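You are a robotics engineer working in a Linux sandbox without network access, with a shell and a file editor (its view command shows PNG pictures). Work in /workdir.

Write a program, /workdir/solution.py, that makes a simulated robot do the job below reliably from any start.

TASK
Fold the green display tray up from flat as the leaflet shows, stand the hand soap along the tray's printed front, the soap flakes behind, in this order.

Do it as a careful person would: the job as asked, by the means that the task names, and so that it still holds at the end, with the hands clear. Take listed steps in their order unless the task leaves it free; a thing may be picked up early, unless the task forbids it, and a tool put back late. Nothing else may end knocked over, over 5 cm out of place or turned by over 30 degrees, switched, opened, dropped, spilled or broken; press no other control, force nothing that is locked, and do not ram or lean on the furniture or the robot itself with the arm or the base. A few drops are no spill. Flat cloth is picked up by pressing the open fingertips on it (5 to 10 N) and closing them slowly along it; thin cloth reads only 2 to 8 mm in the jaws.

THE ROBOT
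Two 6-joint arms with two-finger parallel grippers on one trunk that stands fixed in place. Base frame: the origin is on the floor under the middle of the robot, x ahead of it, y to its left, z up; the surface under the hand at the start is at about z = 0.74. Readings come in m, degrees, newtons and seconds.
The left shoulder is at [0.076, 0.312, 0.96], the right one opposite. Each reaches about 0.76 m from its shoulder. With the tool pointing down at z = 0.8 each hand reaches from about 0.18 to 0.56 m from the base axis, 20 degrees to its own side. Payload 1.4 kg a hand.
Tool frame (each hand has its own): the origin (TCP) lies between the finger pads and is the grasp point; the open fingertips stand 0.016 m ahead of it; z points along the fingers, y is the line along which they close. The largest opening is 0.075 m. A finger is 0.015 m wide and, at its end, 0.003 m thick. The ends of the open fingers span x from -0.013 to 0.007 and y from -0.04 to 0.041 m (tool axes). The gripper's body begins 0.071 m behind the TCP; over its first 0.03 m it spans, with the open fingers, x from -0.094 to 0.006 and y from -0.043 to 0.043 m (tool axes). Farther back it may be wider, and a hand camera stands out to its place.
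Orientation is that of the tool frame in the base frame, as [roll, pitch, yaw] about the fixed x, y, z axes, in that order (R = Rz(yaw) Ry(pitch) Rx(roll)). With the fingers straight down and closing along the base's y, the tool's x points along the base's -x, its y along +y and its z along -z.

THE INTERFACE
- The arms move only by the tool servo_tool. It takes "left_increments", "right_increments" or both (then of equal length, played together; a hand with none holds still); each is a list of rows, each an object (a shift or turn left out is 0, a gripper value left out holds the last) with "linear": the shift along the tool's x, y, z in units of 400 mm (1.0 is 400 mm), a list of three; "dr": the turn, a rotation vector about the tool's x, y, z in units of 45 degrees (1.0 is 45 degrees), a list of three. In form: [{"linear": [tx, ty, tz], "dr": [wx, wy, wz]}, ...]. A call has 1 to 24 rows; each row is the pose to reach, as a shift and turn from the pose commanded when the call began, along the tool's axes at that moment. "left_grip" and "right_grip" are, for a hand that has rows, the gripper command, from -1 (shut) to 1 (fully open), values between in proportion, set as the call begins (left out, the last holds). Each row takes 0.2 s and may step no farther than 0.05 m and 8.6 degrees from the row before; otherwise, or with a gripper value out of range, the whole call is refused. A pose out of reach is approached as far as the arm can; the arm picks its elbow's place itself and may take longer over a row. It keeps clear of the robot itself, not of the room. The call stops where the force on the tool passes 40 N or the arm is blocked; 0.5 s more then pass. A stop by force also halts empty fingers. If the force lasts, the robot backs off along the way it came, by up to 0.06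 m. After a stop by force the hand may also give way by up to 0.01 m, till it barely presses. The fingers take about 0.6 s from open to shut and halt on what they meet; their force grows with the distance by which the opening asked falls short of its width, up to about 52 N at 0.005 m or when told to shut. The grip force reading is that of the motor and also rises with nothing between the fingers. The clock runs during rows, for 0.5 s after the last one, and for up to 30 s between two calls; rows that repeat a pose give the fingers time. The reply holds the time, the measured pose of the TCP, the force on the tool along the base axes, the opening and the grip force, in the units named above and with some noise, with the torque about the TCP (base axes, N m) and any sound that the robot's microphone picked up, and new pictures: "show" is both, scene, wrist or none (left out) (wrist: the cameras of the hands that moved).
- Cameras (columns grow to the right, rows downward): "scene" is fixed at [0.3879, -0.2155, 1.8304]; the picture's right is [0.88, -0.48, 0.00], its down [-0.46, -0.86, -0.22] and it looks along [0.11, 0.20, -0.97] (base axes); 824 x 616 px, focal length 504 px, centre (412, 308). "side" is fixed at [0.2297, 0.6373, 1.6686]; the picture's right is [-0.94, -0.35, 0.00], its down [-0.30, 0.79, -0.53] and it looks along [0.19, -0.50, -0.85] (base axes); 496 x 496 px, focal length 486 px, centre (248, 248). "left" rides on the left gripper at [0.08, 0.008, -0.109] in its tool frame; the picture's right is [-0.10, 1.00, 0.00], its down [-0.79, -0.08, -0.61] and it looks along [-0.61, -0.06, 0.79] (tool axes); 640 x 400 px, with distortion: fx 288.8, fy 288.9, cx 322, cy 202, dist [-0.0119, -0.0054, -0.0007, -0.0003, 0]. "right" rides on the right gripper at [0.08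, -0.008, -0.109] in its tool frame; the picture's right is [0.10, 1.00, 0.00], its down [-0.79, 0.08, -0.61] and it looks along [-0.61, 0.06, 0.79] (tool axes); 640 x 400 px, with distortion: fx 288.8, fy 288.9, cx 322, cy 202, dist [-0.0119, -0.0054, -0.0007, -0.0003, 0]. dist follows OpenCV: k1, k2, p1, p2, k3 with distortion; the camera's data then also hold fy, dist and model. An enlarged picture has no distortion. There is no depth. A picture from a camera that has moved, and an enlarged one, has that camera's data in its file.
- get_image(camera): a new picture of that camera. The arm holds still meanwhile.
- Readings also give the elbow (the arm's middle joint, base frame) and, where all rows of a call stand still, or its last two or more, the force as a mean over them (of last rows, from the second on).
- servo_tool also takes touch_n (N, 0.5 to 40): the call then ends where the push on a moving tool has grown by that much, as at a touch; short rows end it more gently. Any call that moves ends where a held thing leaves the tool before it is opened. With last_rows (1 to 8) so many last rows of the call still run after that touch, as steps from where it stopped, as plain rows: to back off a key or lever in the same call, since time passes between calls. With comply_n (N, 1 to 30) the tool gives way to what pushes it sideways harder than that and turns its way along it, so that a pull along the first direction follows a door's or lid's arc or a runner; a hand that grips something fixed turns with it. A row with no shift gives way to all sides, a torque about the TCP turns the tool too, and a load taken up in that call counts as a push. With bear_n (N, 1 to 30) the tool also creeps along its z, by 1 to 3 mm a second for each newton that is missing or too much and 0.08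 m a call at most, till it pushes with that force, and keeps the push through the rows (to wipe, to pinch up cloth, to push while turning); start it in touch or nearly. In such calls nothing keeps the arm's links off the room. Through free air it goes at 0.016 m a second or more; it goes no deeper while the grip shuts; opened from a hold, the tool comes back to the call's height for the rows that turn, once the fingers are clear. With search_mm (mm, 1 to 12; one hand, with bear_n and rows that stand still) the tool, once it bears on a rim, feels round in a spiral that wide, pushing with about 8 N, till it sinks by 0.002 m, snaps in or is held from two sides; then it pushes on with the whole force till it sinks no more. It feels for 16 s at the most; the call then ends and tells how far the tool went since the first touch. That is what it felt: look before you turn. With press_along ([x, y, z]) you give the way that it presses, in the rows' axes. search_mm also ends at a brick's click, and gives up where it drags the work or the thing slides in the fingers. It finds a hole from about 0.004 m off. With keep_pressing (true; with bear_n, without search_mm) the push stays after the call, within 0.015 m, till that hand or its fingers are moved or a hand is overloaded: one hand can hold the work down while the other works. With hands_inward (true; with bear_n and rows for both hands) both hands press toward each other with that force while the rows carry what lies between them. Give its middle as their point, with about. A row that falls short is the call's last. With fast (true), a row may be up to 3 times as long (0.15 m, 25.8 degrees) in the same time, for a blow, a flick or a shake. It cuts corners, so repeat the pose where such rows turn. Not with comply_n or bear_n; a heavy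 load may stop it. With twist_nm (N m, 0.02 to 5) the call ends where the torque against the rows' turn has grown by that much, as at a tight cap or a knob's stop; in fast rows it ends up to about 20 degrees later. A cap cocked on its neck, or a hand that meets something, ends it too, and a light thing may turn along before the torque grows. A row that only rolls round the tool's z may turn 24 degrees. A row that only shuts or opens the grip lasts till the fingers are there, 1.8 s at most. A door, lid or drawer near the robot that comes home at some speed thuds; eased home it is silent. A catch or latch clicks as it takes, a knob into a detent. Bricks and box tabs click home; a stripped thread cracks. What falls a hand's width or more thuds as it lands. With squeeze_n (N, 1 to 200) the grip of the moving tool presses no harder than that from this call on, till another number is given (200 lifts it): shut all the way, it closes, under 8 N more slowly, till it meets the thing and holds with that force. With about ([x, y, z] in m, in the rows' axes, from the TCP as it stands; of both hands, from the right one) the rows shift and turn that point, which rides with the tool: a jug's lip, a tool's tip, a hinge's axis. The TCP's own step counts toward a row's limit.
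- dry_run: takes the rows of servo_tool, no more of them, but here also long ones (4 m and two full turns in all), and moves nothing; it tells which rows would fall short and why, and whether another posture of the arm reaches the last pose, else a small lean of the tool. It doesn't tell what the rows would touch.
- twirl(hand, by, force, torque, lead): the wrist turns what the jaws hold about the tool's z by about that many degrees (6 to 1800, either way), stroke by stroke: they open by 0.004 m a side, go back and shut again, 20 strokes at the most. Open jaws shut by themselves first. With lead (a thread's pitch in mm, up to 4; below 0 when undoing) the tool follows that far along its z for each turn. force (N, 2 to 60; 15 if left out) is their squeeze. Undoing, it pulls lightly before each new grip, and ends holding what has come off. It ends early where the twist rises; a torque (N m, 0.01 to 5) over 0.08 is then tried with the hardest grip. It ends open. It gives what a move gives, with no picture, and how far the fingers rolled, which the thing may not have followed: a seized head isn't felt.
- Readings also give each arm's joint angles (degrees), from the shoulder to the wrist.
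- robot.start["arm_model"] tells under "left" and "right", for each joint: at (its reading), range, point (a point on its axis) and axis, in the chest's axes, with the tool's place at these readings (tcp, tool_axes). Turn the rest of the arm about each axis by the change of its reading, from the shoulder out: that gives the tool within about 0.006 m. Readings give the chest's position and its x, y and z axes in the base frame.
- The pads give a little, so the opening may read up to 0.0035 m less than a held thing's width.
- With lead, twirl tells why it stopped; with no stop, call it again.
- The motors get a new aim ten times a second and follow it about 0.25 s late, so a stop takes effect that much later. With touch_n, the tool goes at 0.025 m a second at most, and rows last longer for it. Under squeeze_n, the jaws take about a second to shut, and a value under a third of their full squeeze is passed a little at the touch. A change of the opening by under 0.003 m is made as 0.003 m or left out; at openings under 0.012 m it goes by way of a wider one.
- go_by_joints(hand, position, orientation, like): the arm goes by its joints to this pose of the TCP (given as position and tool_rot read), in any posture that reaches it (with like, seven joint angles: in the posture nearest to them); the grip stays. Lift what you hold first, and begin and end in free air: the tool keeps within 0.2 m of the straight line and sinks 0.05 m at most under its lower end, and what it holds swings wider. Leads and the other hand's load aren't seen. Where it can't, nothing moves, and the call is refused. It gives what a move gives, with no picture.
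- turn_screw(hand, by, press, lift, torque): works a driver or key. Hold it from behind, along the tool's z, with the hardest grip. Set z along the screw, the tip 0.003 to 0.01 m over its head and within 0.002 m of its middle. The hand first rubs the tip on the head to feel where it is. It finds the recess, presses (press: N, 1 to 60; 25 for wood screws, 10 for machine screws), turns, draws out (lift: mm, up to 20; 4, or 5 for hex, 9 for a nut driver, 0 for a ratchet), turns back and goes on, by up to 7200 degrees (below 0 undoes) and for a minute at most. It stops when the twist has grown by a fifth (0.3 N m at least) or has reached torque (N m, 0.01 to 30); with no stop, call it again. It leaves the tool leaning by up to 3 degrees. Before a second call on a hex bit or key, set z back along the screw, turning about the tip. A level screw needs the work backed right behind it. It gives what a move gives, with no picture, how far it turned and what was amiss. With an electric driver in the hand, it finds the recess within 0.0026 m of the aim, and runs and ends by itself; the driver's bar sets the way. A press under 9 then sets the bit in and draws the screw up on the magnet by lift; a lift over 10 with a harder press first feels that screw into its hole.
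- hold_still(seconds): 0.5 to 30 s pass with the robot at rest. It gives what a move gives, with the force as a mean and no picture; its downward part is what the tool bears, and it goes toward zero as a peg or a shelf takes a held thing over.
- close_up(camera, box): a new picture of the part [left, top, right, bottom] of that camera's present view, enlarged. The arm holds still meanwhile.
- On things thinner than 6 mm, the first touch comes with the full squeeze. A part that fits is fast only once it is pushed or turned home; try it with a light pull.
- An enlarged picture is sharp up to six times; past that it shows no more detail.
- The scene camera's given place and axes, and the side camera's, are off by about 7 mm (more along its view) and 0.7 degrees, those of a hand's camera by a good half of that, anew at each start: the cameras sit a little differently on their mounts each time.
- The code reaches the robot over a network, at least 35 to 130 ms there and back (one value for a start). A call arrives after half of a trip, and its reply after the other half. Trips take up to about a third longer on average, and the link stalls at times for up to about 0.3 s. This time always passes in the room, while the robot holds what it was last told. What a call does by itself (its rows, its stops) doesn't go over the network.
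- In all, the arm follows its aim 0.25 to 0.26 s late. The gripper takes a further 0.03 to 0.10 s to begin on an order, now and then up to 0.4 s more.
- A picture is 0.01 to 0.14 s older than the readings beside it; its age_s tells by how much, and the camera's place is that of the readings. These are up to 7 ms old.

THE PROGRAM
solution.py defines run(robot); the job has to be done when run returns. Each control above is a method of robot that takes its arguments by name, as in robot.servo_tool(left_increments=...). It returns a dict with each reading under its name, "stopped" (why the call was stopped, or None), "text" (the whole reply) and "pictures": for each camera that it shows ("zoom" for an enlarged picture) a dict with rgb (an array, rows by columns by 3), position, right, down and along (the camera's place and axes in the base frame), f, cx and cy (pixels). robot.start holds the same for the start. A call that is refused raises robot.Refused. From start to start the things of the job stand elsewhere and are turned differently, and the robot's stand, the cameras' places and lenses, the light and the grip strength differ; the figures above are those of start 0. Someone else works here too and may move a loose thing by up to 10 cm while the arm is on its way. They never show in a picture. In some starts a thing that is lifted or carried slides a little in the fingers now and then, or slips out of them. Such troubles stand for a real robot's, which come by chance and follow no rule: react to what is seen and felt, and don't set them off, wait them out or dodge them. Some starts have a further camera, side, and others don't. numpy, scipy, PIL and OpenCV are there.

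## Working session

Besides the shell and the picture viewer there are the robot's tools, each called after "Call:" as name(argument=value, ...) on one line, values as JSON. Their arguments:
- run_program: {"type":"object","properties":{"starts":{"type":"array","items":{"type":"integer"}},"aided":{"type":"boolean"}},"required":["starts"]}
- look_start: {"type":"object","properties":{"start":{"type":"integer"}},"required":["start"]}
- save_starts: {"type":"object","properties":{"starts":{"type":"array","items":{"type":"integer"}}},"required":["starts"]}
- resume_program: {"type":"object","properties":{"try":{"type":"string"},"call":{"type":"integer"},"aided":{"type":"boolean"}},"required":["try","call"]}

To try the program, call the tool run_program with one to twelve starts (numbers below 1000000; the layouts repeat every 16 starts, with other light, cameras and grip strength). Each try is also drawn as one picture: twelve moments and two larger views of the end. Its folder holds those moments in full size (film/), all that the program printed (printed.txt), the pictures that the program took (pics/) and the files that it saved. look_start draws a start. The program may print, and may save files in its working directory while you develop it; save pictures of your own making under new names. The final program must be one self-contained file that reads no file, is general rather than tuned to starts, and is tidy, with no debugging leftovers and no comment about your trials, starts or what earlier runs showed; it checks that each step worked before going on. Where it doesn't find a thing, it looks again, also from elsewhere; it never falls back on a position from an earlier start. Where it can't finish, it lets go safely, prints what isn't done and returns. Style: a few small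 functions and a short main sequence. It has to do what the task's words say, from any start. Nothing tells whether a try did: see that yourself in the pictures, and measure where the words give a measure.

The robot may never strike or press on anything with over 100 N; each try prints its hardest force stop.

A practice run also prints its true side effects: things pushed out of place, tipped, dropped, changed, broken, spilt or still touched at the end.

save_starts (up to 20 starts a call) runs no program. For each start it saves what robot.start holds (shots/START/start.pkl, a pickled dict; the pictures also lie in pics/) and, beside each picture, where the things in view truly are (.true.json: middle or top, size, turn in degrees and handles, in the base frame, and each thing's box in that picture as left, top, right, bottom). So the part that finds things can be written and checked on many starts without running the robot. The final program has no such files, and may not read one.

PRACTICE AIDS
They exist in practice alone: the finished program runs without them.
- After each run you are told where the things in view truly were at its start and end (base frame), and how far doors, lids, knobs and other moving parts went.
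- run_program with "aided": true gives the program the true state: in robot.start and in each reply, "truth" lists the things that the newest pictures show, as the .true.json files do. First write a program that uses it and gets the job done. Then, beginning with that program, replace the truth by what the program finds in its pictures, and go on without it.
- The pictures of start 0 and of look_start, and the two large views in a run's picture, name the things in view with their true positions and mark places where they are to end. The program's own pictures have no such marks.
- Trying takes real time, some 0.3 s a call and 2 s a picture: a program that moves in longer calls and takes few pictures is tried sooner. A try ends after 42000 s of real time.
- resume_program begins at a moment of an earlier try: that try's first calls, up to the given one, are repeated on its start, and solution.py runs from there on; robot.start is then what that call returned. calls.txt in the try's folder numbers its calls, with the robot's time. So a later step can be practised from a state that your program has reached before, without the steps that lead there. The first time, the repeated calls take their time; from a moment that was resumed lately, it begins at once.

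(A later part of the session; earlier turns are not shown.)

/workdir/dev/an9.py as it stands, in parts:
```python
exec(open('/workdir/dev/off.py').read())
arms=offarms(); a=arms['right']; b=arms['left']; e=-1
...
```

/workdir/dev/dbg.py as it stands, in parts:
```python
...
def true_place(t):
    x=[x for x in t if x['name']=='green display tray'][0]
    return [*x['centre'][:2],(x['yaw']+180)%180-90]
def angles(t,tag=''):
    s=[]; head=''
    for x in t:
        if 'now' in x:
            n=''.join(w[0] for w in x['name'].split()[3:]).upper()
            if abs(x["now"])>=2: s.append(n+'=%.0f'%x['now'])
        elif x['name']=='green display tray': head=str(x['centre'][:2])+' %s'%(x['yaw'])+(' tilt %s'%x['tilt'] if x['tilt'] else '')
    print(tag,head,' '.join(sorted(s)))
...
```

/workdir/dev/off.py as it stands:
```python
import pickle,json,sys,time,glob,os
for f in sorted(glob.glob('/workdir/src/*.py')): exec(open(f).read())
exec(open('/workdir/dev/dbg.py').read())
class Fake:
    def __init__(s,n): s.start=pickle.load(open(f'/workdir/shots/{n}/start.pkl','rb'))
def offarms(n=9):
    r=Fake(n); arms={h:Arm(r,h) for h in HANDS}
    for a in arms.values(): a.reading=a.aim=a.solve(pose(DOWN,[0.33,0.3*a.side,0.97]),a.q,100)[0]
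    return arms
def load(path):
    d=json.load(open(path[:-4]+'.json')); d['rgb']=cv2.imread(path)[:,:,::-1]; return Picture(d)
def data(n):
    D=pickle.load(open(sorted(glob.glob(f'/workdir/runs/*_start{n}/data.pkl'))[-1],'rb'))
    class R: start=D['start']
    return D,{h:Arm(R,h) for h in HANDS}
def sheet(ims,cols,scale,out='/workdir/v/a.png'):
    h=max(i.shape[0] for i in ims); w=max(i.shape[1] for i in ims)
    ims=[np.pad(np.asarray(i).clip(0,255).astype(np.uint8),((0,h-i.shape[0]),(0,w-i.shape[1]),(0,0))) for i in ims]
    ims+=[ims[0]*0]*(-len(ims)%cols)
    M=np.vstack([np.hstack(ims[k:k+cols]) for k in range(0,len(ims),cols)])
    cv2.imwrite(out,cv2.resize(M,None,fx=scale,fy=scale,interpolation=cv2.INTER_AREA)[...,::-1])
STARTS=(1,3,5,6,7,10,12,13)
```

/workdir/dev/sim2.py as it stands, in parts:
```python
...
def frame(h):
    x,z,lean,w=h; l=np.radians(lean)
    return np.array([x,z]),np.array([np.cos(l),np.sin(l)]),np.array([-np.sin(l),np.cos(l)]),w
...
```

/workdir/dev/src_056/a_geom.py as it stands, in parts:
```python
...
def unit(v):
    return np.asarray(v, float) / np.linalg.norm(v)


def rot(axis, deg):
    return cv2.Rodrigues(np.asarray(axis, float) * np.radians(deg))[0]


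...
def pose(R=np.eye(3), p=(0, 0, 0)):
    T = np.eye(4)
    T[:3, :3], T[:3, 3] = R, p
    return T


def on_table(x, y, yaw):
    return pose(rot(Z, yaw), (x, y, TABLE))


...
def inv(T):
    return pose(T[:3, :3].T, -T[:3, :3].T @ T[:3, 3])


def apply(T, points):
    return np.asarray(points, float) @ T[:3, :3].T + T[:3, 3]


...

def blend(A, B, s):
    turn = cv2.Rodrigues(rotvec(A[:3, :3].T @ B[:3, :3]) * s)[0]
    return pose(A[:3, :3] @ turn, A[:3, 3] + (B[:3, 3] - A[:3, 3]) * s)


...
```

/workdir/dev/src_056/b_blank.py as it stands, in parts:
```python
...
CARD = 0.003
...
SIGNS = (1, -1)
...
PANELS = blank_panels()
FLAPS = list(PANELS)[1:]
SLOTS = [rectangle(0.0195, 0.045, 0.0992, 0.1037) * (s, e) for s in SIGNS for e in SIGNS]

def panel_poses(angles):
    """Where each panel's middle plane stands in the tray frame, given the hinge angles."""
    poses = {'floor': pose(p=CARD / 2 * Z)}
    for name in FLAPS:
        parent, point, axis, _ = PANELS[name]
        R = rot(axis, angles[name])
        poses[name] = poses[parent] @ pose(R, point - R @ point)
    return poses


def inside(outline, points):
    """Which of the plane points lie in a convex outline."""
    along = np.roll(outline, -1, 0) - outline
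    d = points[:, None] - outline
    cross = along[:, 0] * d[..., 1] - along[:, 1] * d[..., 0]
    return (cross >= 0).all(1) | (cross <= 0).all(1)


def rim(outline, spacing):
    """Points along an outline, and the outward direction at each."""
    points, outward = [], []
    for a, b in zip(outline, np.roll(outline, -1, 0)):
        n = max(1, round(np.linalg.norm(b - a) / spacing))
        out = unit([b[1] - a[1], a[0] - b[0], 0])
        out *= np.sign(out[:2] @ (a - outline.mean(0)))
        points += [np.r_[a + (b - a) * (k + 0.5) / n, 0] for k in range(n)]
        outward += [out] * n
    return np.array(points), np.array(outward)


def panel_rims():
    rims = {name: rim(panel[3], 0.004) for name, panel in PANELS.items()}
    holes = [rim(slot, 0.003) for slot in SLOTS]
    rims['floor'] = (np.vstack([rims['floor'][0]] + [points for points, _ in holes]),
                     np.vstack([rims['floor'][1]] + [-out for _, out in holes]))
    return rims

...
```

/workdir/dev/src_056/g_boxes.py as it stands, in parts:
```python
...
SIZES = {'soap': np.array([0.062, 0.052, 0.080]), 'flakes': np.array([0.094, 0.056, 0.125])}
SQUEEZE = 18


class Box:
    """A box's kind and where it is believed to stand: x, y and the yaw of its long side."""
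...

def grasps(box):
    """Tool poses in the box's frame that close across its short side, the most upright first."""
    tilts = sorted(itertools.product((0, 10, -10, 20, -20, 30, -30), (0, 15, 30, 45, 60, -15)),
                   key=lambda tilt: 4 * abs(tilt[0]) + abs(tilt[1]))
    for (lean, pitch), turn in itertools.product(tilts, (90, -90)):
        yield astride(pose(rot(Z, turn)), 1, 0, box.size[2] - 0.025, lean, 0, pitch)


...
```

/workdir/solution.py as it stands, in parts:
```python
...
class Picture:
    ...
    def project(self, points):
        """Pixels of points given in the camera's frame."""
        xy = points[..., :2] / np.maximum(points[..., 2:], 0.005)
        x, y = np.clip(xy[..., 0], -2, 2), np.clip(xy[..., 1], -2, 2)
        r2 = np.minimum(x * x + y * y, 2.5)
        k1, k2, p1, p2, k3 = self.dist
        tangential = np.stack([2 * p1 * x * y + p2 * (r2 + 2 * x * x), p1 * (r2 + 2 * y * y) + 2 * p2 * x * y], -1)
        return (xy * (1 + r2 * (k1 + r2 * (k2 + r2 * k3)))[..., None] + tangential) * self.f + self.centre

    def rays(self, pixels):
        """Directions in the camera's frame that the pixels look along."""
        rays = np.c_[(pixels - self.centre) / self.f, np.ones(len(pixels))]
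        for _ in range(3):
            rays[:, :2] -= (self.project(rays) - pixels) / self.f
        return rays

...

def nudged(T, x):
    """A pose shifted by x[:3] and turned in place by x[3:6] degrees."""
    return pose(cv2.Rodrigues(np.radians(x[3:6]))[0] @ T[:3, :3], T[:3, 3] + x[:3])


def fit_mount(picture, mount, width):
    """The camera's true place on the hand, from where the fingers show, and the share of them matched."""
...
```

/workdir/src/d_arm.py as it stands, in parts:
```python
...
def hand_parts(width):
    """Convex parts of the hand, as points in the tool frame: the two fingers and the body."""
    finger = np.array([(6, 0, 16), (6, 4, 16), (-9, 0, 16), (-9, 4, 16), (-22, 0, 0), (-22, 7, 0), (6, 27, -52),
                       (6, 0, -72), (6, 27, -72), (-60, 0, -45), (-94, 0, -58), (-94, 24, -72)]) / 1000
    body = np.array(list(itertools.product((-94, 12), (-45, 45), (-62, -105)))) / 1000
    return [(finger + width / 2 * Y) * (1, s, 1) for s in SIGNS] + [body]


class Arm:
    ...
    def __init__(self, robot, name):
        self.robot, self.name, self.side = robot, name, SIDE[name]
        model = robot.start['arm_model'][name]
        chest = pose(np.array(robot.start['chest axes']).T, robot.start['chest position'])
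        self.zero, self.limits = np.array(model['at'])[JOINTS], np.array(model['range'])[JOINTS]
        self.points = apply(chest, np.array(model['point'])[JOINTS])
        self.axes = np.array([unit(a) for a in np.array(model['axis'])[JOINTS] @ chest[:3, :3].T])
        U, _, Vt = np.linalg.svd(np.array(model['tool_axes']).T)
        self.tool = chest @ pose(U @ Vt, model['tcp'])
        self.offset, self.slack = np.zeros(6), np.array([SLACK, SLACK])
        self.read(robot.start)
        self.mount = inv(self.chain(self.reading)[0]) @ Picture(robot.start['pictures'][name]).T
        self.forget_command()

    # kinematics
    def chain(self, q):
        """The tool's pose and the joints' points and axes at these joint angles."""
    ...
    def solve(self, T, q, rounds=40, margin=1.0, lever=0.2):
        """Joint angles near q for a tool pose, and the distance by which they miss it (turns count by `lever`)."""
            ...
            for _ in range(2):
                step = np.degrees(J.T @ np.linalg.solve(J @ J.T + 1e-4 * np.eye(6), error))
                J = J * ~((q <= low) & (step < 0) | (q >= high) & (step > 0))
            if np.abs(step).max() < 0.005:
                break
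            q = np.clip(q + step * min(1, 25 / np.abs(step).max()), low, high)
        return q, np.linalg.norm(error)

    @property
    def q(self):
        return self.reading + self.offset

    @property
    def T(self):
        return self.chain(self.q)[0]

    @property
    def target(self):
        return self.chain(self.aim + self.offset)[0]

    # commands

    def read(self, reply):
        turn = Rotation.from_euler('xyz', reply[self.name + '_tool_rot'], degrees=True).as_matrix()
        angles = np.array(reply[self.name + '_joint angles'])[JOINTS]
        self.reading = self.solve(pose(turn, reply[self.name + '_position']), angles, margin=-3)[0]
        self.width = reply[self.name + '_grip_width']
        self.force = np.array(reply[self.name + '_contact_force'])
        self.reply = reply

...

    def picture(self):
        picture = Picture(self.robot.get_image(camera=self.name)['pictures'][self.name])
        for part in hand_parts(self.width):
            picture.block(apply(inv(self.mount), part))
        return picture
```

View /workdir/v/a.png

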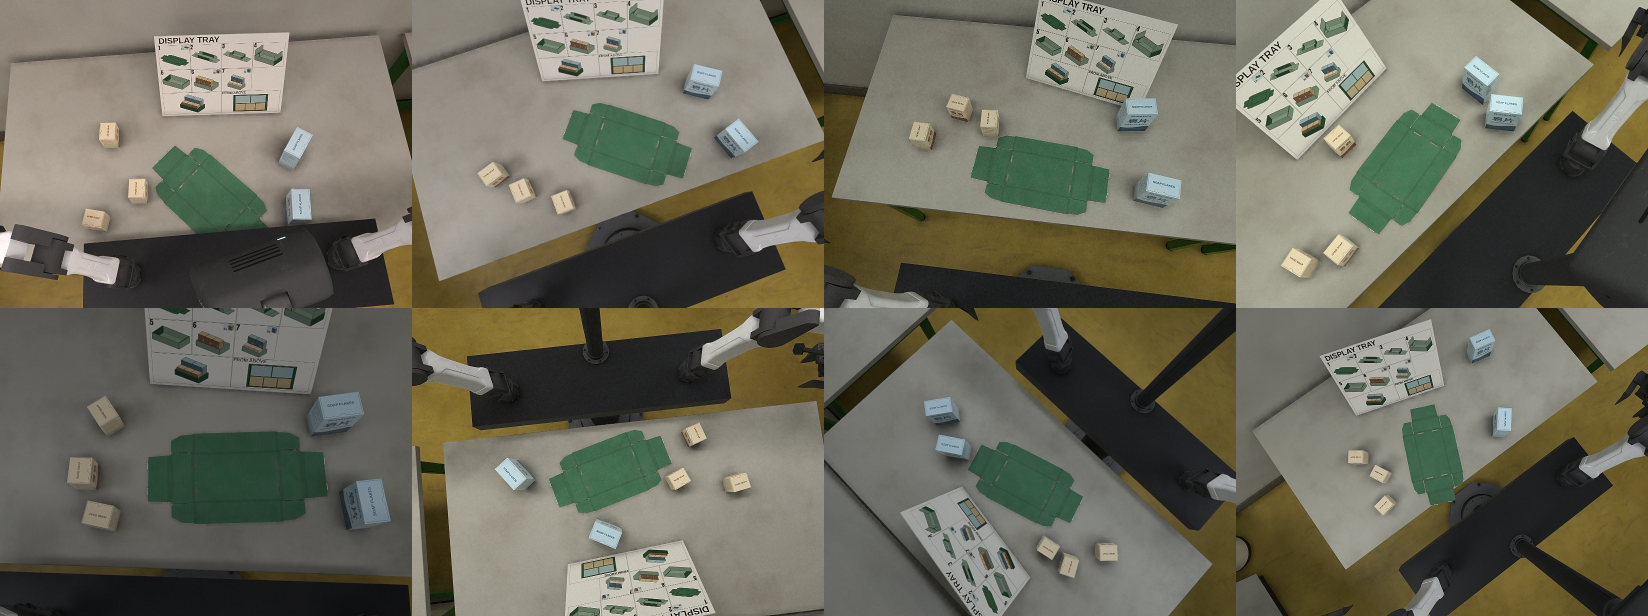

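View /workdir/v/b.png

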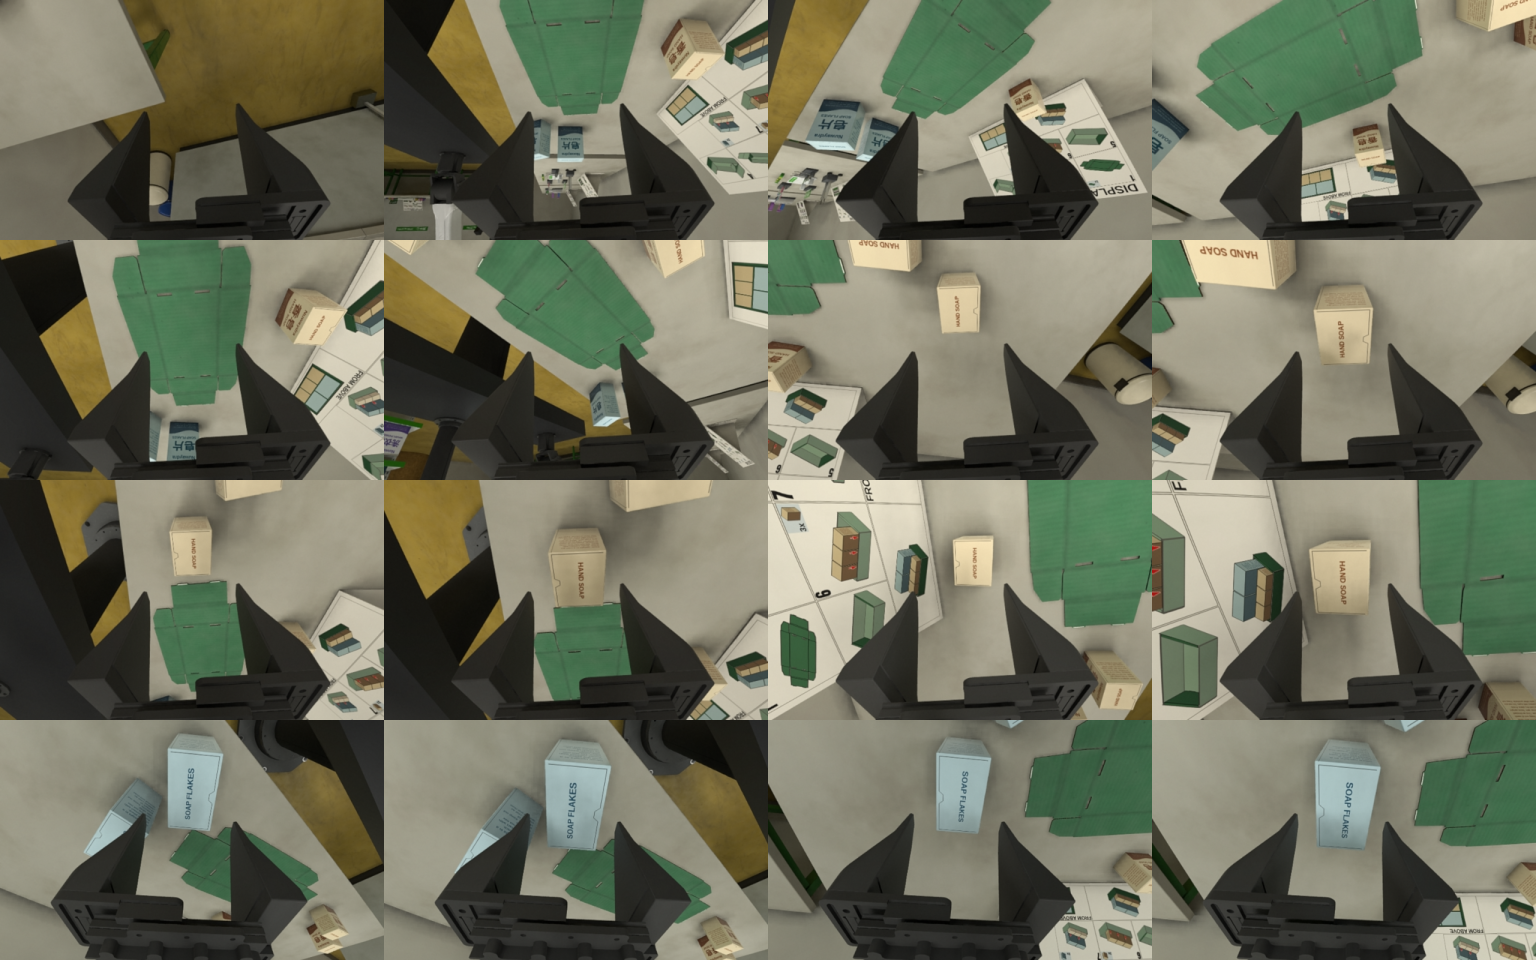

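```bash
cd /workdir; cat > src/c_vision.py <<'E'


# ---------------------------------------------------------------- pictures

class Picture:
    """A picture with its lens, its camera's pose and masks of the colours that matter."""

    def __init__(self, data):
        U, _, Vt = np.linalg.svd(np.c_[data['right'], data['down'], data['along']])
        given = pose(U @ Vt, data['position'])
        self.stand, self.nudge = lambda: given, np.zeros(6)
        self.f = np.array([data['f'], data.get('fy', data['f'])])
        self.centre = np.array([data['cx'], data['cy']]) - 0.5
        self.dist = np.array(data.get('dist', np.zeros(5)), float)
        rgb = np.asarray(data['rgb'], np.float32)
        few = rgb[::4, ::4].reshape(-1, 3)
        grey = few[(np.ptp(few, axis=1) < 0.22 * few.max(1)) & (few.max(1) > 60)]
        neutral = np.median(grey, 0) if len(grey) > 100 else np.full(3, 128, np.float32)
        r, g, b = cv2.split(cv2.GaussianBlur(rgb * (neutral.mean() / neutral), (0, 0), 0.7))
        warm = (r - b) / (r + g + b + 30)
        self.light = (r + g + b) / neutral.sum()
        self.levels = {'tray': g - (r + b) / 2, 'soap': r - b, 'flakes': b - r}
        self.masks = {'tray': g - np.maximum(r, b) > 0.11 * (g + 8),
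                      'soap': (warm > 0.045) & (b > 0.55 * g) & (r > g),
                      'flakes': (warm < -0.035) & (b > 0.93 * g),
                      'table': (np.abs(warm) < 0.06) & (self.light > 0.45)}
        self.blocked = np.zeros(g.shape, np.float32)

    @property
    def T(self):
        return nudged(self.stand(), self.nudge)

    def project(self, points):
        """Pixels of points given in the camera's frame."""
        xy = points[..., :2] / np.maximum(points[..., 2:], 0.005)
        x, y = np.clip(xy[..., 0], -2, 2), np.clip(xy[..., 1], -2, 2)
        r2 = np.minimum(x * x + y * y, 2.5)
        k1, k2, p1, p2, k3 = self.dist
        tangential = np.stack([2 * p1 * x * y + p2 * (r2 + 2 * x * x), p1 * (r2 + 2 * y * y) + 2 * p2 * x * y], -1)
        return (xy * (1 + r2 * (k1 + r2 * (k2 + r2 * k3)))[..., None] + tangential) * self.f + self.centre

    def pixels(self, points):
        """Pixels of points given in the base frame."""
        return self.project(apply(inv(self.T), points))

    def rays(self, pixels):
        """Directions in the camera's frame that the pixels look along."""
        rays = np.c_[(pixels - self.centre) / self.f, np.ones(len(pixels))]
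        for _ in range(3):
            rays[:, :2] -= (self.project(rays) - pixels) / self.f
        return rays

    def block(self, points):
        """Mark what lies behind the convex hull of these points as hidden."""
        points = apply(inv(self.T), points)
        if (points[:, 2] > 0.01).all():
            cv2.fillConvexPoly(self.blocked, cv2.convexHull(self.project(points).astype(np.int32)), 1)

    def shows(self, kind, points):
        """How much of a colour shows at these points: 0 to 1, or NaN where they are hidden."""
        pixels = self.pixels(points)
        shown = sample(self.masks[kind], pixels)
        return np.where(sample(self.blocked, pixels, 1.0) > 0.01, np.nan, shown)


def sample(image, pixels, border=0.0):
    grid = pixels.astype(np.float32).reshape(len(pixels), -1, 2)
    values = cv2.remap(image.astype(np.float32), grid[..., 0], grid[..., 1], cv2.INTER_LINEAR, borderValue=border)
    return values.reshape(pixels.shape[:-1])


def find_steps(picture, kind, pixels, normals, reach):
    """How far along each normal a colour ends (NaN where it doesn't), and which of the pixels are in view."""
    offsets = np.arange(-reach - 3, reach + 3.1, 0.5)
    lines = pixels[:, None] + normals[:, None] * offsets[:, None]
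    level, mask = sample(picture.levels[kind], lines), sample(picture.masks[kind], lines)
    hidden = sample(picture.blocked, lines, 1.0) > 0.01
    drop = level[:, 3:-9] + level[:, 4:-8] - level[:, 8:-4] - level[:, 9:-3]
    valid = (mask[:, :-12] > 0.9) & (np.minimum(mask[:, 10:-2], mask[:, 12:]) < 0.1)
    valid &= ~(hidden[:, :-12] | hidden[:, 6:-6] | hidden[:, 12:])
    in_view, offsets = ~hidden[:, len(offsets) // 2], offsets[6:-6]
    score = np.where(valid, drop, 0) * (1 - 0.5 * np.abs(offsets) / reach)
    near = np.clip(score.argmax(1), 2, len(offsets) - 3)[:, None] + np.arange(-2, 3)
    weight = np.maximum(np.take_along_axis(drop, near, 1), 1e-6) ** 2
    found = (weight * offsets[near]).sum(1) / weight.sum(1)
    return np.where((score.max(1) > 0) & in_view, found, np.nan), in_view


def match(picture, thing, reach):
    """A function that gives by how many pixels a thing's outline misses the edges found near it now."""
    points, normals = thing.outline(picture)
    if not len(normals):
        return lambda: np.zeros(0), 0
    pixels = picture.pixels(points())
    found, in_view = find_steps(picture, thing.kind, pixels, normals, reach)
    seen = pixels + normals * found[:, None]
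    return lambda: ((picture.pixels(points()) - seen) * normals).sum(1)[np.isfinite(found)], in_view.sum()


class Unknowns:
    """Arrays that a fit may change in place, each with the spread by which it may be off (0 where it is known)."""

    def __init__(self, *pairs):
        self.slots = [(array, k, spread) for array, spreads in pairs
                      for k, spread in enumerate(np.broadcast_to(spreads, len(array))) if spread]
        self.start = [array[k] for array, k, _ in self.slots]
        self.x = np.zeros(len(self.slots))

    def set(self, x):
        """Put each one x spreads from where it started."""
        for (array, k, spread), start, value in zip(self.slots, self.start, x):
            array[k] = start + spread * value


def fit(sightings, unknowns, reaches=(20, 10, 5, 3)):
    """Fit the outlines of (picture, thing) pairs to the edges seen; tells what share of each then matches."""
    x = unknowns.x

    def errors(x):
        unknowns.set(x)
        return np.concatenate([error() for error, _ in matches])

    for reach in reaches:
        matches = [match(picture, thing, reach) for picture, thing in sightings]
        for _ in range(3):
            r = errors(x)
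            J = np.stack([errors(x + d) - r for d in np.eye(len(x)) * 1e-3], 1) * 1e3
            scale = max(0.8, reach / 3)
            w = 1 / (1 + (r / scale) ** 2) ** 2 / (1.5 + scale / 4) ** 2
            x -= np.linalg.solve(J.T @ (J * w[:, None]) + np.eye(len(x)), J.T @ (w * r) + x)
        unknowns.set(x)
    return np.array([(np.abs(error()) < 1.5).sum() / max(expected, 40) for error, expected in matches])


def search(thing, pictures, unknowns):
    """Change the unknowns, in ever finer steps, so that a thing's faces cover its colour best."""
    votes = [cv2.resize((2 * picture.masks[thing.kind] - 1.0) * (1 - picture.blocked), None, fx=0.25, fy=0.25,
                        interpolation=cv2.INTER_AREA) for picture in pictures]

    def cover(x):
        unknowns.set(x)
        faces, total = thing.faces(), -2 * x @ x
        for picture, vote in zip(pictures, votes):
            canvas = np.zeros(vote.shape, np.uint8)
            for face in picture.pixels(faces):
                cv2.fillConvexPoly(canvas, (face * 4 - 6).astype(np.int32), 1, shift=4)
            total += vote[canvas > 0].sum()
        return total

    x = unknowns.x
    best = cover(x)
    for step in (1, 0.5, 0.25, 0.12, 0.06):
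        while True:
            before = best
            for d in np.r_[np.eye(len(x)), -np.eye(len(x))] * step:
                score = cover(x + d)
                if score > best:
                    best, x[:] = score, x + d
            if best == before:
                break
    return cover(x)


def chain_outline(picture, corners, path, count):
    """Points and pixel normals along edges (pairs of indices into corners()) that run clockwise in the picture."""
    first, second = np.repeat(path, count, 0).T
    share = np.tile((np.arange(count) + 0.5) / count, len(path))[:, None]
    along = picture.pixels(corners()[second]) - picture.pixels(corners()[first])
    normals = along[:, ::-1] * (1, -1) / (np.linalg.norm(along, axis=1, keepdims=True) + 1e-9)

    def points():
        at = corners()
        return at[first] * (1 - share) + at[second] * share
    return points, normals
E
cat > src/e_tray.py <<'E'


# ---------------------------------------------------------------- the things

class Tray:
    """Where the tray is believed to stand (x, y, yaw), and its hinge angles."""

    kind = 'tray'

    def __init__(self, place):
        self.place, self.angles = np.array(place, float), np.zeros(len(FLAPS))

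    @property
    def T(self):
        return on_table(*self.place)

    def __getitem__(self, flap):
        return self.angles[FLAPS.index(flap)]

    def __setitem__(self, flap, angle):
        self.angles[FLAPS.index(flap)] = angle

    def faces(self):
        return np.array([apply(P, corners) for P, corners in zip(self.T @ panel_poses(self.angles), CORNERS)])

    def outline(self, picture):
        """The rim points of the green faces that show against something else, and their pixel normals."""
        poses = inv(picture.T) @ self.T @ panel_poses(self.angles)
        facing = -np.sign((poses[:, :3, 2] * poses[:, :3, 3]).sum(1)) * CARD / 2
        flat = np.c_[RIM[:, :2], facing[RIM_PANEL], np.ones(len(RIM))]

        def seen(shift):
            return np.einsum('nij,nj->ni', poses[RIM_PANEL, :3], flat + np.c_[shift, np.zeros((len(RIM), 2))])

        def green(pixels):
            rays, hit = picture.rays(pixels), np.zeros(len(pixels), bool)
            for k, (P, corners) in enumerate(zip(poses, CORNERS)):
                eye, local = inv(P)[:3, 3], rays @ P[:3, :3]
                depth = (facing[k] - eye[2]) / (local[:, 2] + 1e-12)
                at = eye[:2] + depth[:, None] * local[:, :2]
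                holes = [inside(slot, at) for slot in SLOTS] if k == 0 else [False]
                hit |= inside(corners[:, :2], at) & (depth > 0) & ~np.any(holes, 0)
            return hit

        out = 1e-4 * RIM[:, 2:]
        pixels = picture.project(seen(0 * out))
        normals = (picture.project(seen(out[:, ::-1] * (1, -1))) - pixels)[:, ::-1] * (1, -1)
        normals /= np.linalg.norm(normals, axis=1, keepdims=True) + 1e-12
        normals *= np.sign(((picture.project(seen(out)) - pixels) * normals).sum(1))[:, None]
        keep = ((seen(0 * out)[:, 2] > 0.03) & ~green(pixels + normals) & ~green(pixels + 3 * normals)
                & green(pixels - 3 * normals))
        return lambda: np.einsum('nij,nj->ni', (self.T @ panel_poses(self.angles))[RIM_PANEL[keep], :3],
                                 flat[keep]), normals[keep]


SIZES = {'soap': np.array([0.062, 0.052, 0.080]), 'flakes': np.array([0.094, 0.056, 0.125])}
COUNTS = {'soap': 3, 'flakes': 2}
UNIT_BOX = np.array(list(itertools.product((-0.5, 0.5), (-0.5, 0.5), (0, 1))))


class Box:
    """A box's kind and where it is believed to stand: x, y and the yaw of its long side."""

    def __init__(self, kind, place):
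        self.kind, self.size, self.place = kind, SIZES[kind], np.array(place, float)

    @property
    def T(self):
        return on_table(*self.place)

    def corners(self):
        return apply(self.T, UNIT_BOX * self.size)

    def outline(self, picture):
        hull = cv2.convexHull(picture.pixels(self.corners()).astype(np.float32), returnPoints=False).ravel()
        return chain_outline(picture, self.corners, np.c_[hull, np.roll(hull, -1)], 14)


class Fingers:
    """The outline of a hand's fingers, which shows where its camera truly sits."""

    kind = 'fingers'
    PROFILE = np.array([(5, 22.8, -46), (5, 15.5, -28.7), (5, 8.3, -11.4), (5, 5.9, 2.1), (5, 3.5, 15.7),
                        (5, 0.6, 15.7), (-7.5, 0.9, 16), (-21.1, 0.9, 0), (-33.8, 0.9, -20)]) / 1000

    def __init__(self, arm):
        self.arm = arm

    def outline(self, picture):
        corners = np.vstack([(self.PROFILE + picture.width / 2 * Y) * (1, s, 1) for s in SIGNS])
        n = len(self.PROFILE)
        path = [(k + 1, k) for k in range(n - 1)] + [(n + k, n + k + 1) for k in range(n - 1)]

        def placed():
            return apply(picture.T @ inv(self.arm.eye), corners)

        finger = np.median(sample(picture.light, picture.pixels(placed()[[1, n + 1]] * 0.6 + placed()[[8, n + 8]] * 0.4)))
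        picture.levels[self.kind], picture.masks[self.kind] = -picture.light, picture.light < 1.4 * finger + 0.08
        return chain_outline(picture, placed, path, 6)
E
python3 - <<'E'
p='/workdir/src/a_geom.py'; s=open(p).read()
s=s.replace('''def blend(''','''def nudged(T, x):
    """A pose shifted by x[:3] and turned in place by x[3:] degrees."""
    return pose(rot(x[3:], 1) @ T[:3, :3], T[:3, 3] + x[:3])


def blend(''')
open(p,'w').write(s)
p='/workdir/src/b_blank.py'; s=open(p).read()
i=s.index('def panel_poses'); 
s=s[:i]+'''def panel_poses(angles):
    """Where each panel's middle plane stands in the tray frame, given the angles of the flaps."""
    poses = {'floor': pose(p=CARD / 2 * Z)}
    for name, angle in zip(FLAPS, angles):
        parent, point, axis, _ = PANELS[name]
        R = rot(axis, angle)
        poses[name] = poses[parent] @ pose(R, point - R @ point)
    return np.array(list(poses.values()))


def inside(outline, points):
    """Which of the plane points lie in a convex outline."""
    along = np.roll(outline, -1, 0) - outline
    d = points[:, None] - outline
    cross = along[:, 0] * d[..., 1] - along[:, 1] * d[..., 0]
    return (cross >= 0).all(1) | (cross <= 0).all(1)


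def rim(outline, outward=1):
    """Rows of x, y and the outward direction, every 4 mm along an outline."""
    rows = []
    for a, b in zip(outline, np.roll(outline, -1, 0)):
        n = max(1, round(np.linalg.norm(b - a) / 0.004))
        out = unit([b[1] - a[1], a[0] - b[0]])
        out *= outward * np.sign(out @ (a - outline.mean(0)))
        rows += [np.r_[a + (b - a) * (k + 0.5) / n, out] for k in range(n)]
    return rows


OUTLINES = [panel[3] for panel in PANELS.values()]
CORNERS = np.array([np.pad(np.pad(outline, ((0, 6 - len(outline)), (0, 0)), 'edge'), ((0, 0), (0, 1)))
                    for outline in OUTLINES])
RIMS = [(k, row) for k, outline in enumerate(OUTLINES) for row in rim(outline)]
RIMS += [(0, row) for slot in SLOTS for row in rim(slot, -1)]
RIM_PANEL, RIM = map(np.array, zip(*RIMS))
'''
open(p,'w').write(s)
p='/workdir/src/d_arm.py'; s=open(p).read()
s=s.replace("""        self.mount = inv(self.chain(self.reading)[0]) @ Picture(robot.start['pictures'][name]).T
""","""        self.mount = inv(self.chain(self.reading)[0]) @ Picture(robot.start['pictures'][name]).T
        self.mount_error = np.zeros(6)
""")
i=s.index("    def picture(self):")
s=s[:i]+'''    @property
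    def eye(self):
        return nudged(self.mount, self.mount_error)

    def picture(self, data=None):
        picture, reading = Picture(data or self.robot.get_image(camera=self.name)['pictures'][self.name]), self.reading
        picture.stand, picture.width = lambda: self.chain(reading + self.offset)[0] @ self.eye, self.width
        return picture

    def parts(self):
        return [apply(self.T, part) for part in hand_parts(self.width)]
'''
open(p,'w').write(s)
p='/workdir/src/g_boxes.py'; s=open(p).read()
i=s.index("SIZES = "); j=s.index("def grasps")
s=s[:i]+"SQUEEZE = 18\n\n\n"+s[j:]
open(p,'w').write(s)
E
cat >> dev/off.py <<'E'
def pic_of(v,arms,block=True):
    if v['cam'] not in arms: return Picture(v['pic'])
    a=arms[v['cam']]; a.reading,a.width=v['reading'],v['width']; p=a.picture(v['pic']); p.arm=a; p.v=v
    if block:
        for part in a.parts(): p.block(part)
    return p
def draw(p,v,things,reach=3):
    im=np.array(v['pic']['rgb']).copy(); im[p.blocked>0]//=2
    for t in things:
        pts,n=t.outline(p)
        if not len(n): continue
        px=p.pixels(pts()); f,iv=find_steps(p,t.kind,px,n,reach)
        for q,e in zip(px[iv],f[iv]): cv2.circle(im,(int(round(q[0])),int(round(q[1]))),1,(255,255,0) if abs(e)<1.5 else (255,0,0),-1)
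    return im
E
cat > dev/an10.py <<'E'
exec(open('/workdir/dev/off.py').read())
ims=[]
for n in STARTS:
    t0=time.time(); D,arms=data(n); V=D['views']; sv=[v for v in V if v['cam']=='scene'][0]; tp=np.array(true_place(sv['truth']))
    scene=Picture(sv['pic']); best=[]
    for yaw in (-60,0,60):
        t=Tray((0.4,0,yaw)); best.append((search(t,[scene],Unknowns((t.place,(0.05,0.05,25)))),t))
    tray=max(best,key=lambda b:b[0])[1]; s0=tray.place.copy()
    sh=fit([(scene,tray)],Unknowns((tray.place,(0.01,0.01,3))),(6,3))
    print(n,'search',((s0-tp)*(1000,1000,1)).round(0),'fit',((tray.place-tp)*(1000,1000,1)).round(1),sh.round(2),'t %.1f'%(time.time()-t0))
    P=[]
    for h,a in arms.items():
        raw=[pic_of(v,arms,False) for v in V if v['cam']==h and v['tag']=='tray']
        sh=fit([(p,Fingers(a)) for p in raw],Unknowns((a.mount_error,np.repeat([0.004,0.4],3))),(30,20,10,5,3))
        ps=[pic_of(v,arms) for v in V if v['cam']==h and v['tag']=='tray']
        u=Unknowns((a.offset,(0.4,0.5,0.6,2,2,2))); search(tray,ps,u); s2=fit([(p,tray) for p in ps],u)
        print('  ',h,'mount',(a.mount_error*np.repeat([1000,1],3)).round(1),sh.round(2),'off',a.offset.round(1),s2.round(2)); P+=ps
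    u=Unknowns((tray.place,(0.02,0.02,2)),*[(a.offset,(0.5,0.5,0.5,2,2,2)) for a in arms.values()],*[(p.nudge,np.repeat([0.001,0.2],3)) for p in P])
    sh=fit([(p,tray) for p in P],u,(8,4,3))
    print('   joint',((tray.place-tp)*(1000,1000,1)).round(1),sh.round(2),[a.offset.round(1) for a in arms.values()],'t %.1f'%(time.time()-t0))
    print('   nudge rms',(np.sqrt(np.mean([p.nudge**2 for p in P],0))*np.repeat([1000,1],3)).round(2))
    if n==6: ims=[draw(p,p.v,[tray]) for p in P[:3]]+[draw(p,p.v,[Fingers(p.arm)]) for p in raw[:3]]
    pickle.dump({h:(a.offset,a.mount_error) for h,a in arms.items()},open(f'/tmp/cal{n}.pkl','wb'))
sheet(ims,3,0.8)
E
python3 dev/an10.py
```

```text
1 search [20. -4.  7.] fit [ 7.8 -9.1  1.4] [0.66] t 0.1
   left mount [ 4.5  5.7 -8.4 -0.2 -0.1  0.1] [0.67 0.99 1.   0.75 0.46] off [ 0.9  1.3 -0.7 -2.2  1.2  4.8] [0.72 0.48 0.88 0.74 0.68]
   right mount [-3.1 -4.5  3.8 -0.3 -0.1  0.2] [0.59 0.93 0.99 0.67 0.48] off [-0.1 -0.2  0.6 -1.4  2.1 -3.8] [0.82 0.83 0.76 0.79 0.91]
   joint [ 7.1 -3.9  0.2] [0.79 0.66 0.95 0.82 0.85 0.82 0.85 0.98 0.77 0.91] [array([ 1.2,  1. , -0.6, -1.8,  1.9,  4.3]), array([ 0.6, -0. ,  0.7, -2. ,  2.1, -2.1])] t 3.8
   nudge rms [0.43 0.43 0.32 0.14 0.08 0.06]
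3 search [-3. -8. -1.] fit [-4.1 -9.9 -0.9] [0.76] t 0.2
   left mount [ 2.2  0.6  1.9 -0.   0.1 -0.1] [0.97 0.97 0.99 0.98 0.94] off [0.6 1.  0.1 0.4 1.  0.6] [0.65 0.6  0.92 0.82 0.64]
   right mount [ 4.3 -5.1  1.7  0.4  0.  -0.4] [0.92 0.97 1.   0.98 0.82] off [-0.5  0.1  0.5  2.1  0.9 -2.5] [0.9  0.69 0.54 0.96 0.92]
   joint [-10.9  -4.1  -0.7] [0.97 0.98 0.97 0.98 0.96 0.97 0.99 0.99 0.98 0.98] [array([ 1. ,  0.8, -0.1,  1.7,  1.3,  1.1]), array([-0.1,  0.2,  1. ,  2.1,  0.4, -2.3])] t 4.0
   nudge rms [0.47 0.41 0.39 0.11 0.09 0.08]
5 search [-9. -8.  0.] fit [-10.5  -8.6   0.4] [0.97] t 0.1
   left mount [ 1.6 -5.3  1.9 -0.1  0.   0.1] [0.93 0.99 1.   1.  ] off [ 1.5 -0.1  1.3  1.   1.7  0.4] [0.84 0.95 0.95 0.73]
   right mount [-0.2 -3.6  0.  -0.   0.2  0.2] [0.89 0.99 0.97 0.96] off [-1.4  0.6 -0.3  3.7 -1.5 -0.1] [0.95 0.88 0.95 0.95]
   joint [-10.9   1.1   0.9] [0.98 0.97 0.97 0.98 0.98 0.98 0.96 0.98] [array([ 0.9, -0.2,  1.2,  1.6,  2. ,  0.4]), array([-0.7,  0.8,  0. ,  2.6, -1.7, -0.2])] t 2.9
   nudge rms [0.23 0.55 0.27 0.12 0.04 0.09]
6 search [-0.  2. -1.] fit [-1.7  4.1 -0.4] [1.] t 0.1
   left mount [ 4.6  1.6  1.5 -0.3  0.3  0.1] [0.91 0.97 0.98 1.   0.85] off [-0.1  0.2  0.1  0.5  1.   3.2] [0.88 0.97 0.97 0.91 0.92]
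   right mount [ 0.4  2.2 -5.6 -0.   0.2 -0.1] [0.93 0.99 0.99 0.99 0.9 ] off [ 1.   0.8 -0.8 -0.1  0.7  1.4] [0.92 0.97 0.92 0.97 0.98]
   joint [ 3.   1.9 -0.3] [0.98 0.97 0.98 0.98 0.98 0.99 0.97 0.97 0.99 0.98] [array([-0. ,  0.3,  0.2, -0.3,  1. ,  3.5]), array([ 0.7,  0.8, -0.7, -0.5,  1. ,  1.1])] t 3.8
   nudge rms [0.37 0.39 0.19 0.07 0.04 0.09]
7 search [-1. -3.  1.] fit [-1.  -2.4  1.2] [0.94] t 0.1
   left mount [-4.1 -1.5  1.1 -0.1 -0.   0.1] [0.89 0.99 0.99 1.   0.92] off [ 2.   0.7 -0.8 -0.3  4.2  3. ] [0.91 0.82 0.98 0.8  0.93]
   right mount [ 7.4 -1.3 -8.3  0.1 -0.2 -0.1] [0.92 0.98 1.   1.   0.78] off [ 0.3  0.4 -0.1  0.7  2.4  0.7] [0.81 0.57 0.72 0.81 0.66]
   joint [-5.2 -4.5 -0.2] [0.97 0.97 0.98 0.99 0.97 0.98 0.98 0.98 0.98 0.98] [array([ 2.5,  0.6, -0.5, -0.5,  4.3,  2.3]), array([-0. ,  0.5,  0.2,  1. ,  1.9,  1.6])] t 3.8
   nudge rms [0.39 0.53 0.31 0.14 0.06 0.09]
10 search [-2. -5.  0.] fit [-3.2 -6.9 -0.2] [1.] t 0.1
   left mount [ 4.2 -3.4 -0.   0.3  0.  -0. ] [0.9  1.   0.94 0.95 0.71] off [ 1.8  0.3 -0.1 -1.4  1.3  2. ] [0.66 0.98 0.96 0.71 0.72]
   right mount [-7.9 -1.  10.5  0.2 -0.   0. ] [0.82 0.94 0.99 0.93 0.59] off [-0.4 -0.2  0.6 -0.7  0.1 -0.3] [0.97 0.95 0.81 0.79 0.96]
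   joint [ 5.3 -3.1 -0.2] [0.98 0.98 0.97 0.98 0.97 0.98 0.98 0.98 0.97 0.98] [array([ 1.4,  0.3,  0.1, -2.1,  1.8,  1.9]), array([-0.2, -0.1,  0.8, -1.9,  0.5,  0.2])] t 3.9
   nudge rms [0.47 0.49 0.3  0.17 0.07 0.1 ]
12 search [-1. -3.  2.] fit [-0.7 -1.4  0.4] [0.99] t 0.1
   left mount [-0.9 -0.6  1.3  0.3  0.2 -0.2] [0.96 0.95 0.97 1.   0.9 ] off [ 1.3  0.5 -0.7 -0.9  1.8  1.7] [0.93 0.99 0.98 0.79 0.88]
   right mount [ 5.4 -4.9 -3.8 -0.2  0.   0. ] [0.93 0.97 1.   1.   0.9 ] off [ 1.1  0.2 -0.2  0.1  2.4  0.9] [0.98 0.97 0.97 0.95 0.92]
   joint [ 3.2 -4.2 -0.8] [0.97 0.98 0.98 0.98 0.98 0.98 0.97 0.98 0.97 0.94] [array([ 1.4,  0.6, -0.4, -1.8,  2. ,  0.8]), array([ 0.4,  0.3, -0.1, -0.3,  2.2,  1.3])] t 3.8
   nudge rms [0.43 0.4  0.25 0.08 0.07 0.08]
13 search [ 1. -9.  0.] fit [-0.1 -6.8  0.1] [0.98] t 0.1
   left mount [-5.2 -0.4 -0.4 -0.1  0.6 -0.2] [0.93 0.98 1.   1.   0.88] off [ 1.   0.1  0.6 -1.2  0.4  0.1] [0.88 0.96 0.99 0.76 0.68]
   right mount [-1.   1.9 -0.6  0.1  0.1  0. ] [0.96 0.95 1.   1.   0.91] off [-1.   0.1  1.3  0.6  0.6 -1.6] [0.73 0.84 0.97 0.98 0.68]
   joint [-2.6 -7.9 -1.3] [0.97 0.98 0.98 0.99 0.97 0.98 0.98 0.97 0.99 0.99] [array([ 1.7,  0.1,  0.5, -1.1,  0.8, -0.7]), array([-0.5,  0.2,  0.9,  1.5,  1.1,  0.2])] t 4.0
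   nudge rms [0.49 0.49 0.45 0.12 0.09 0.12]
```

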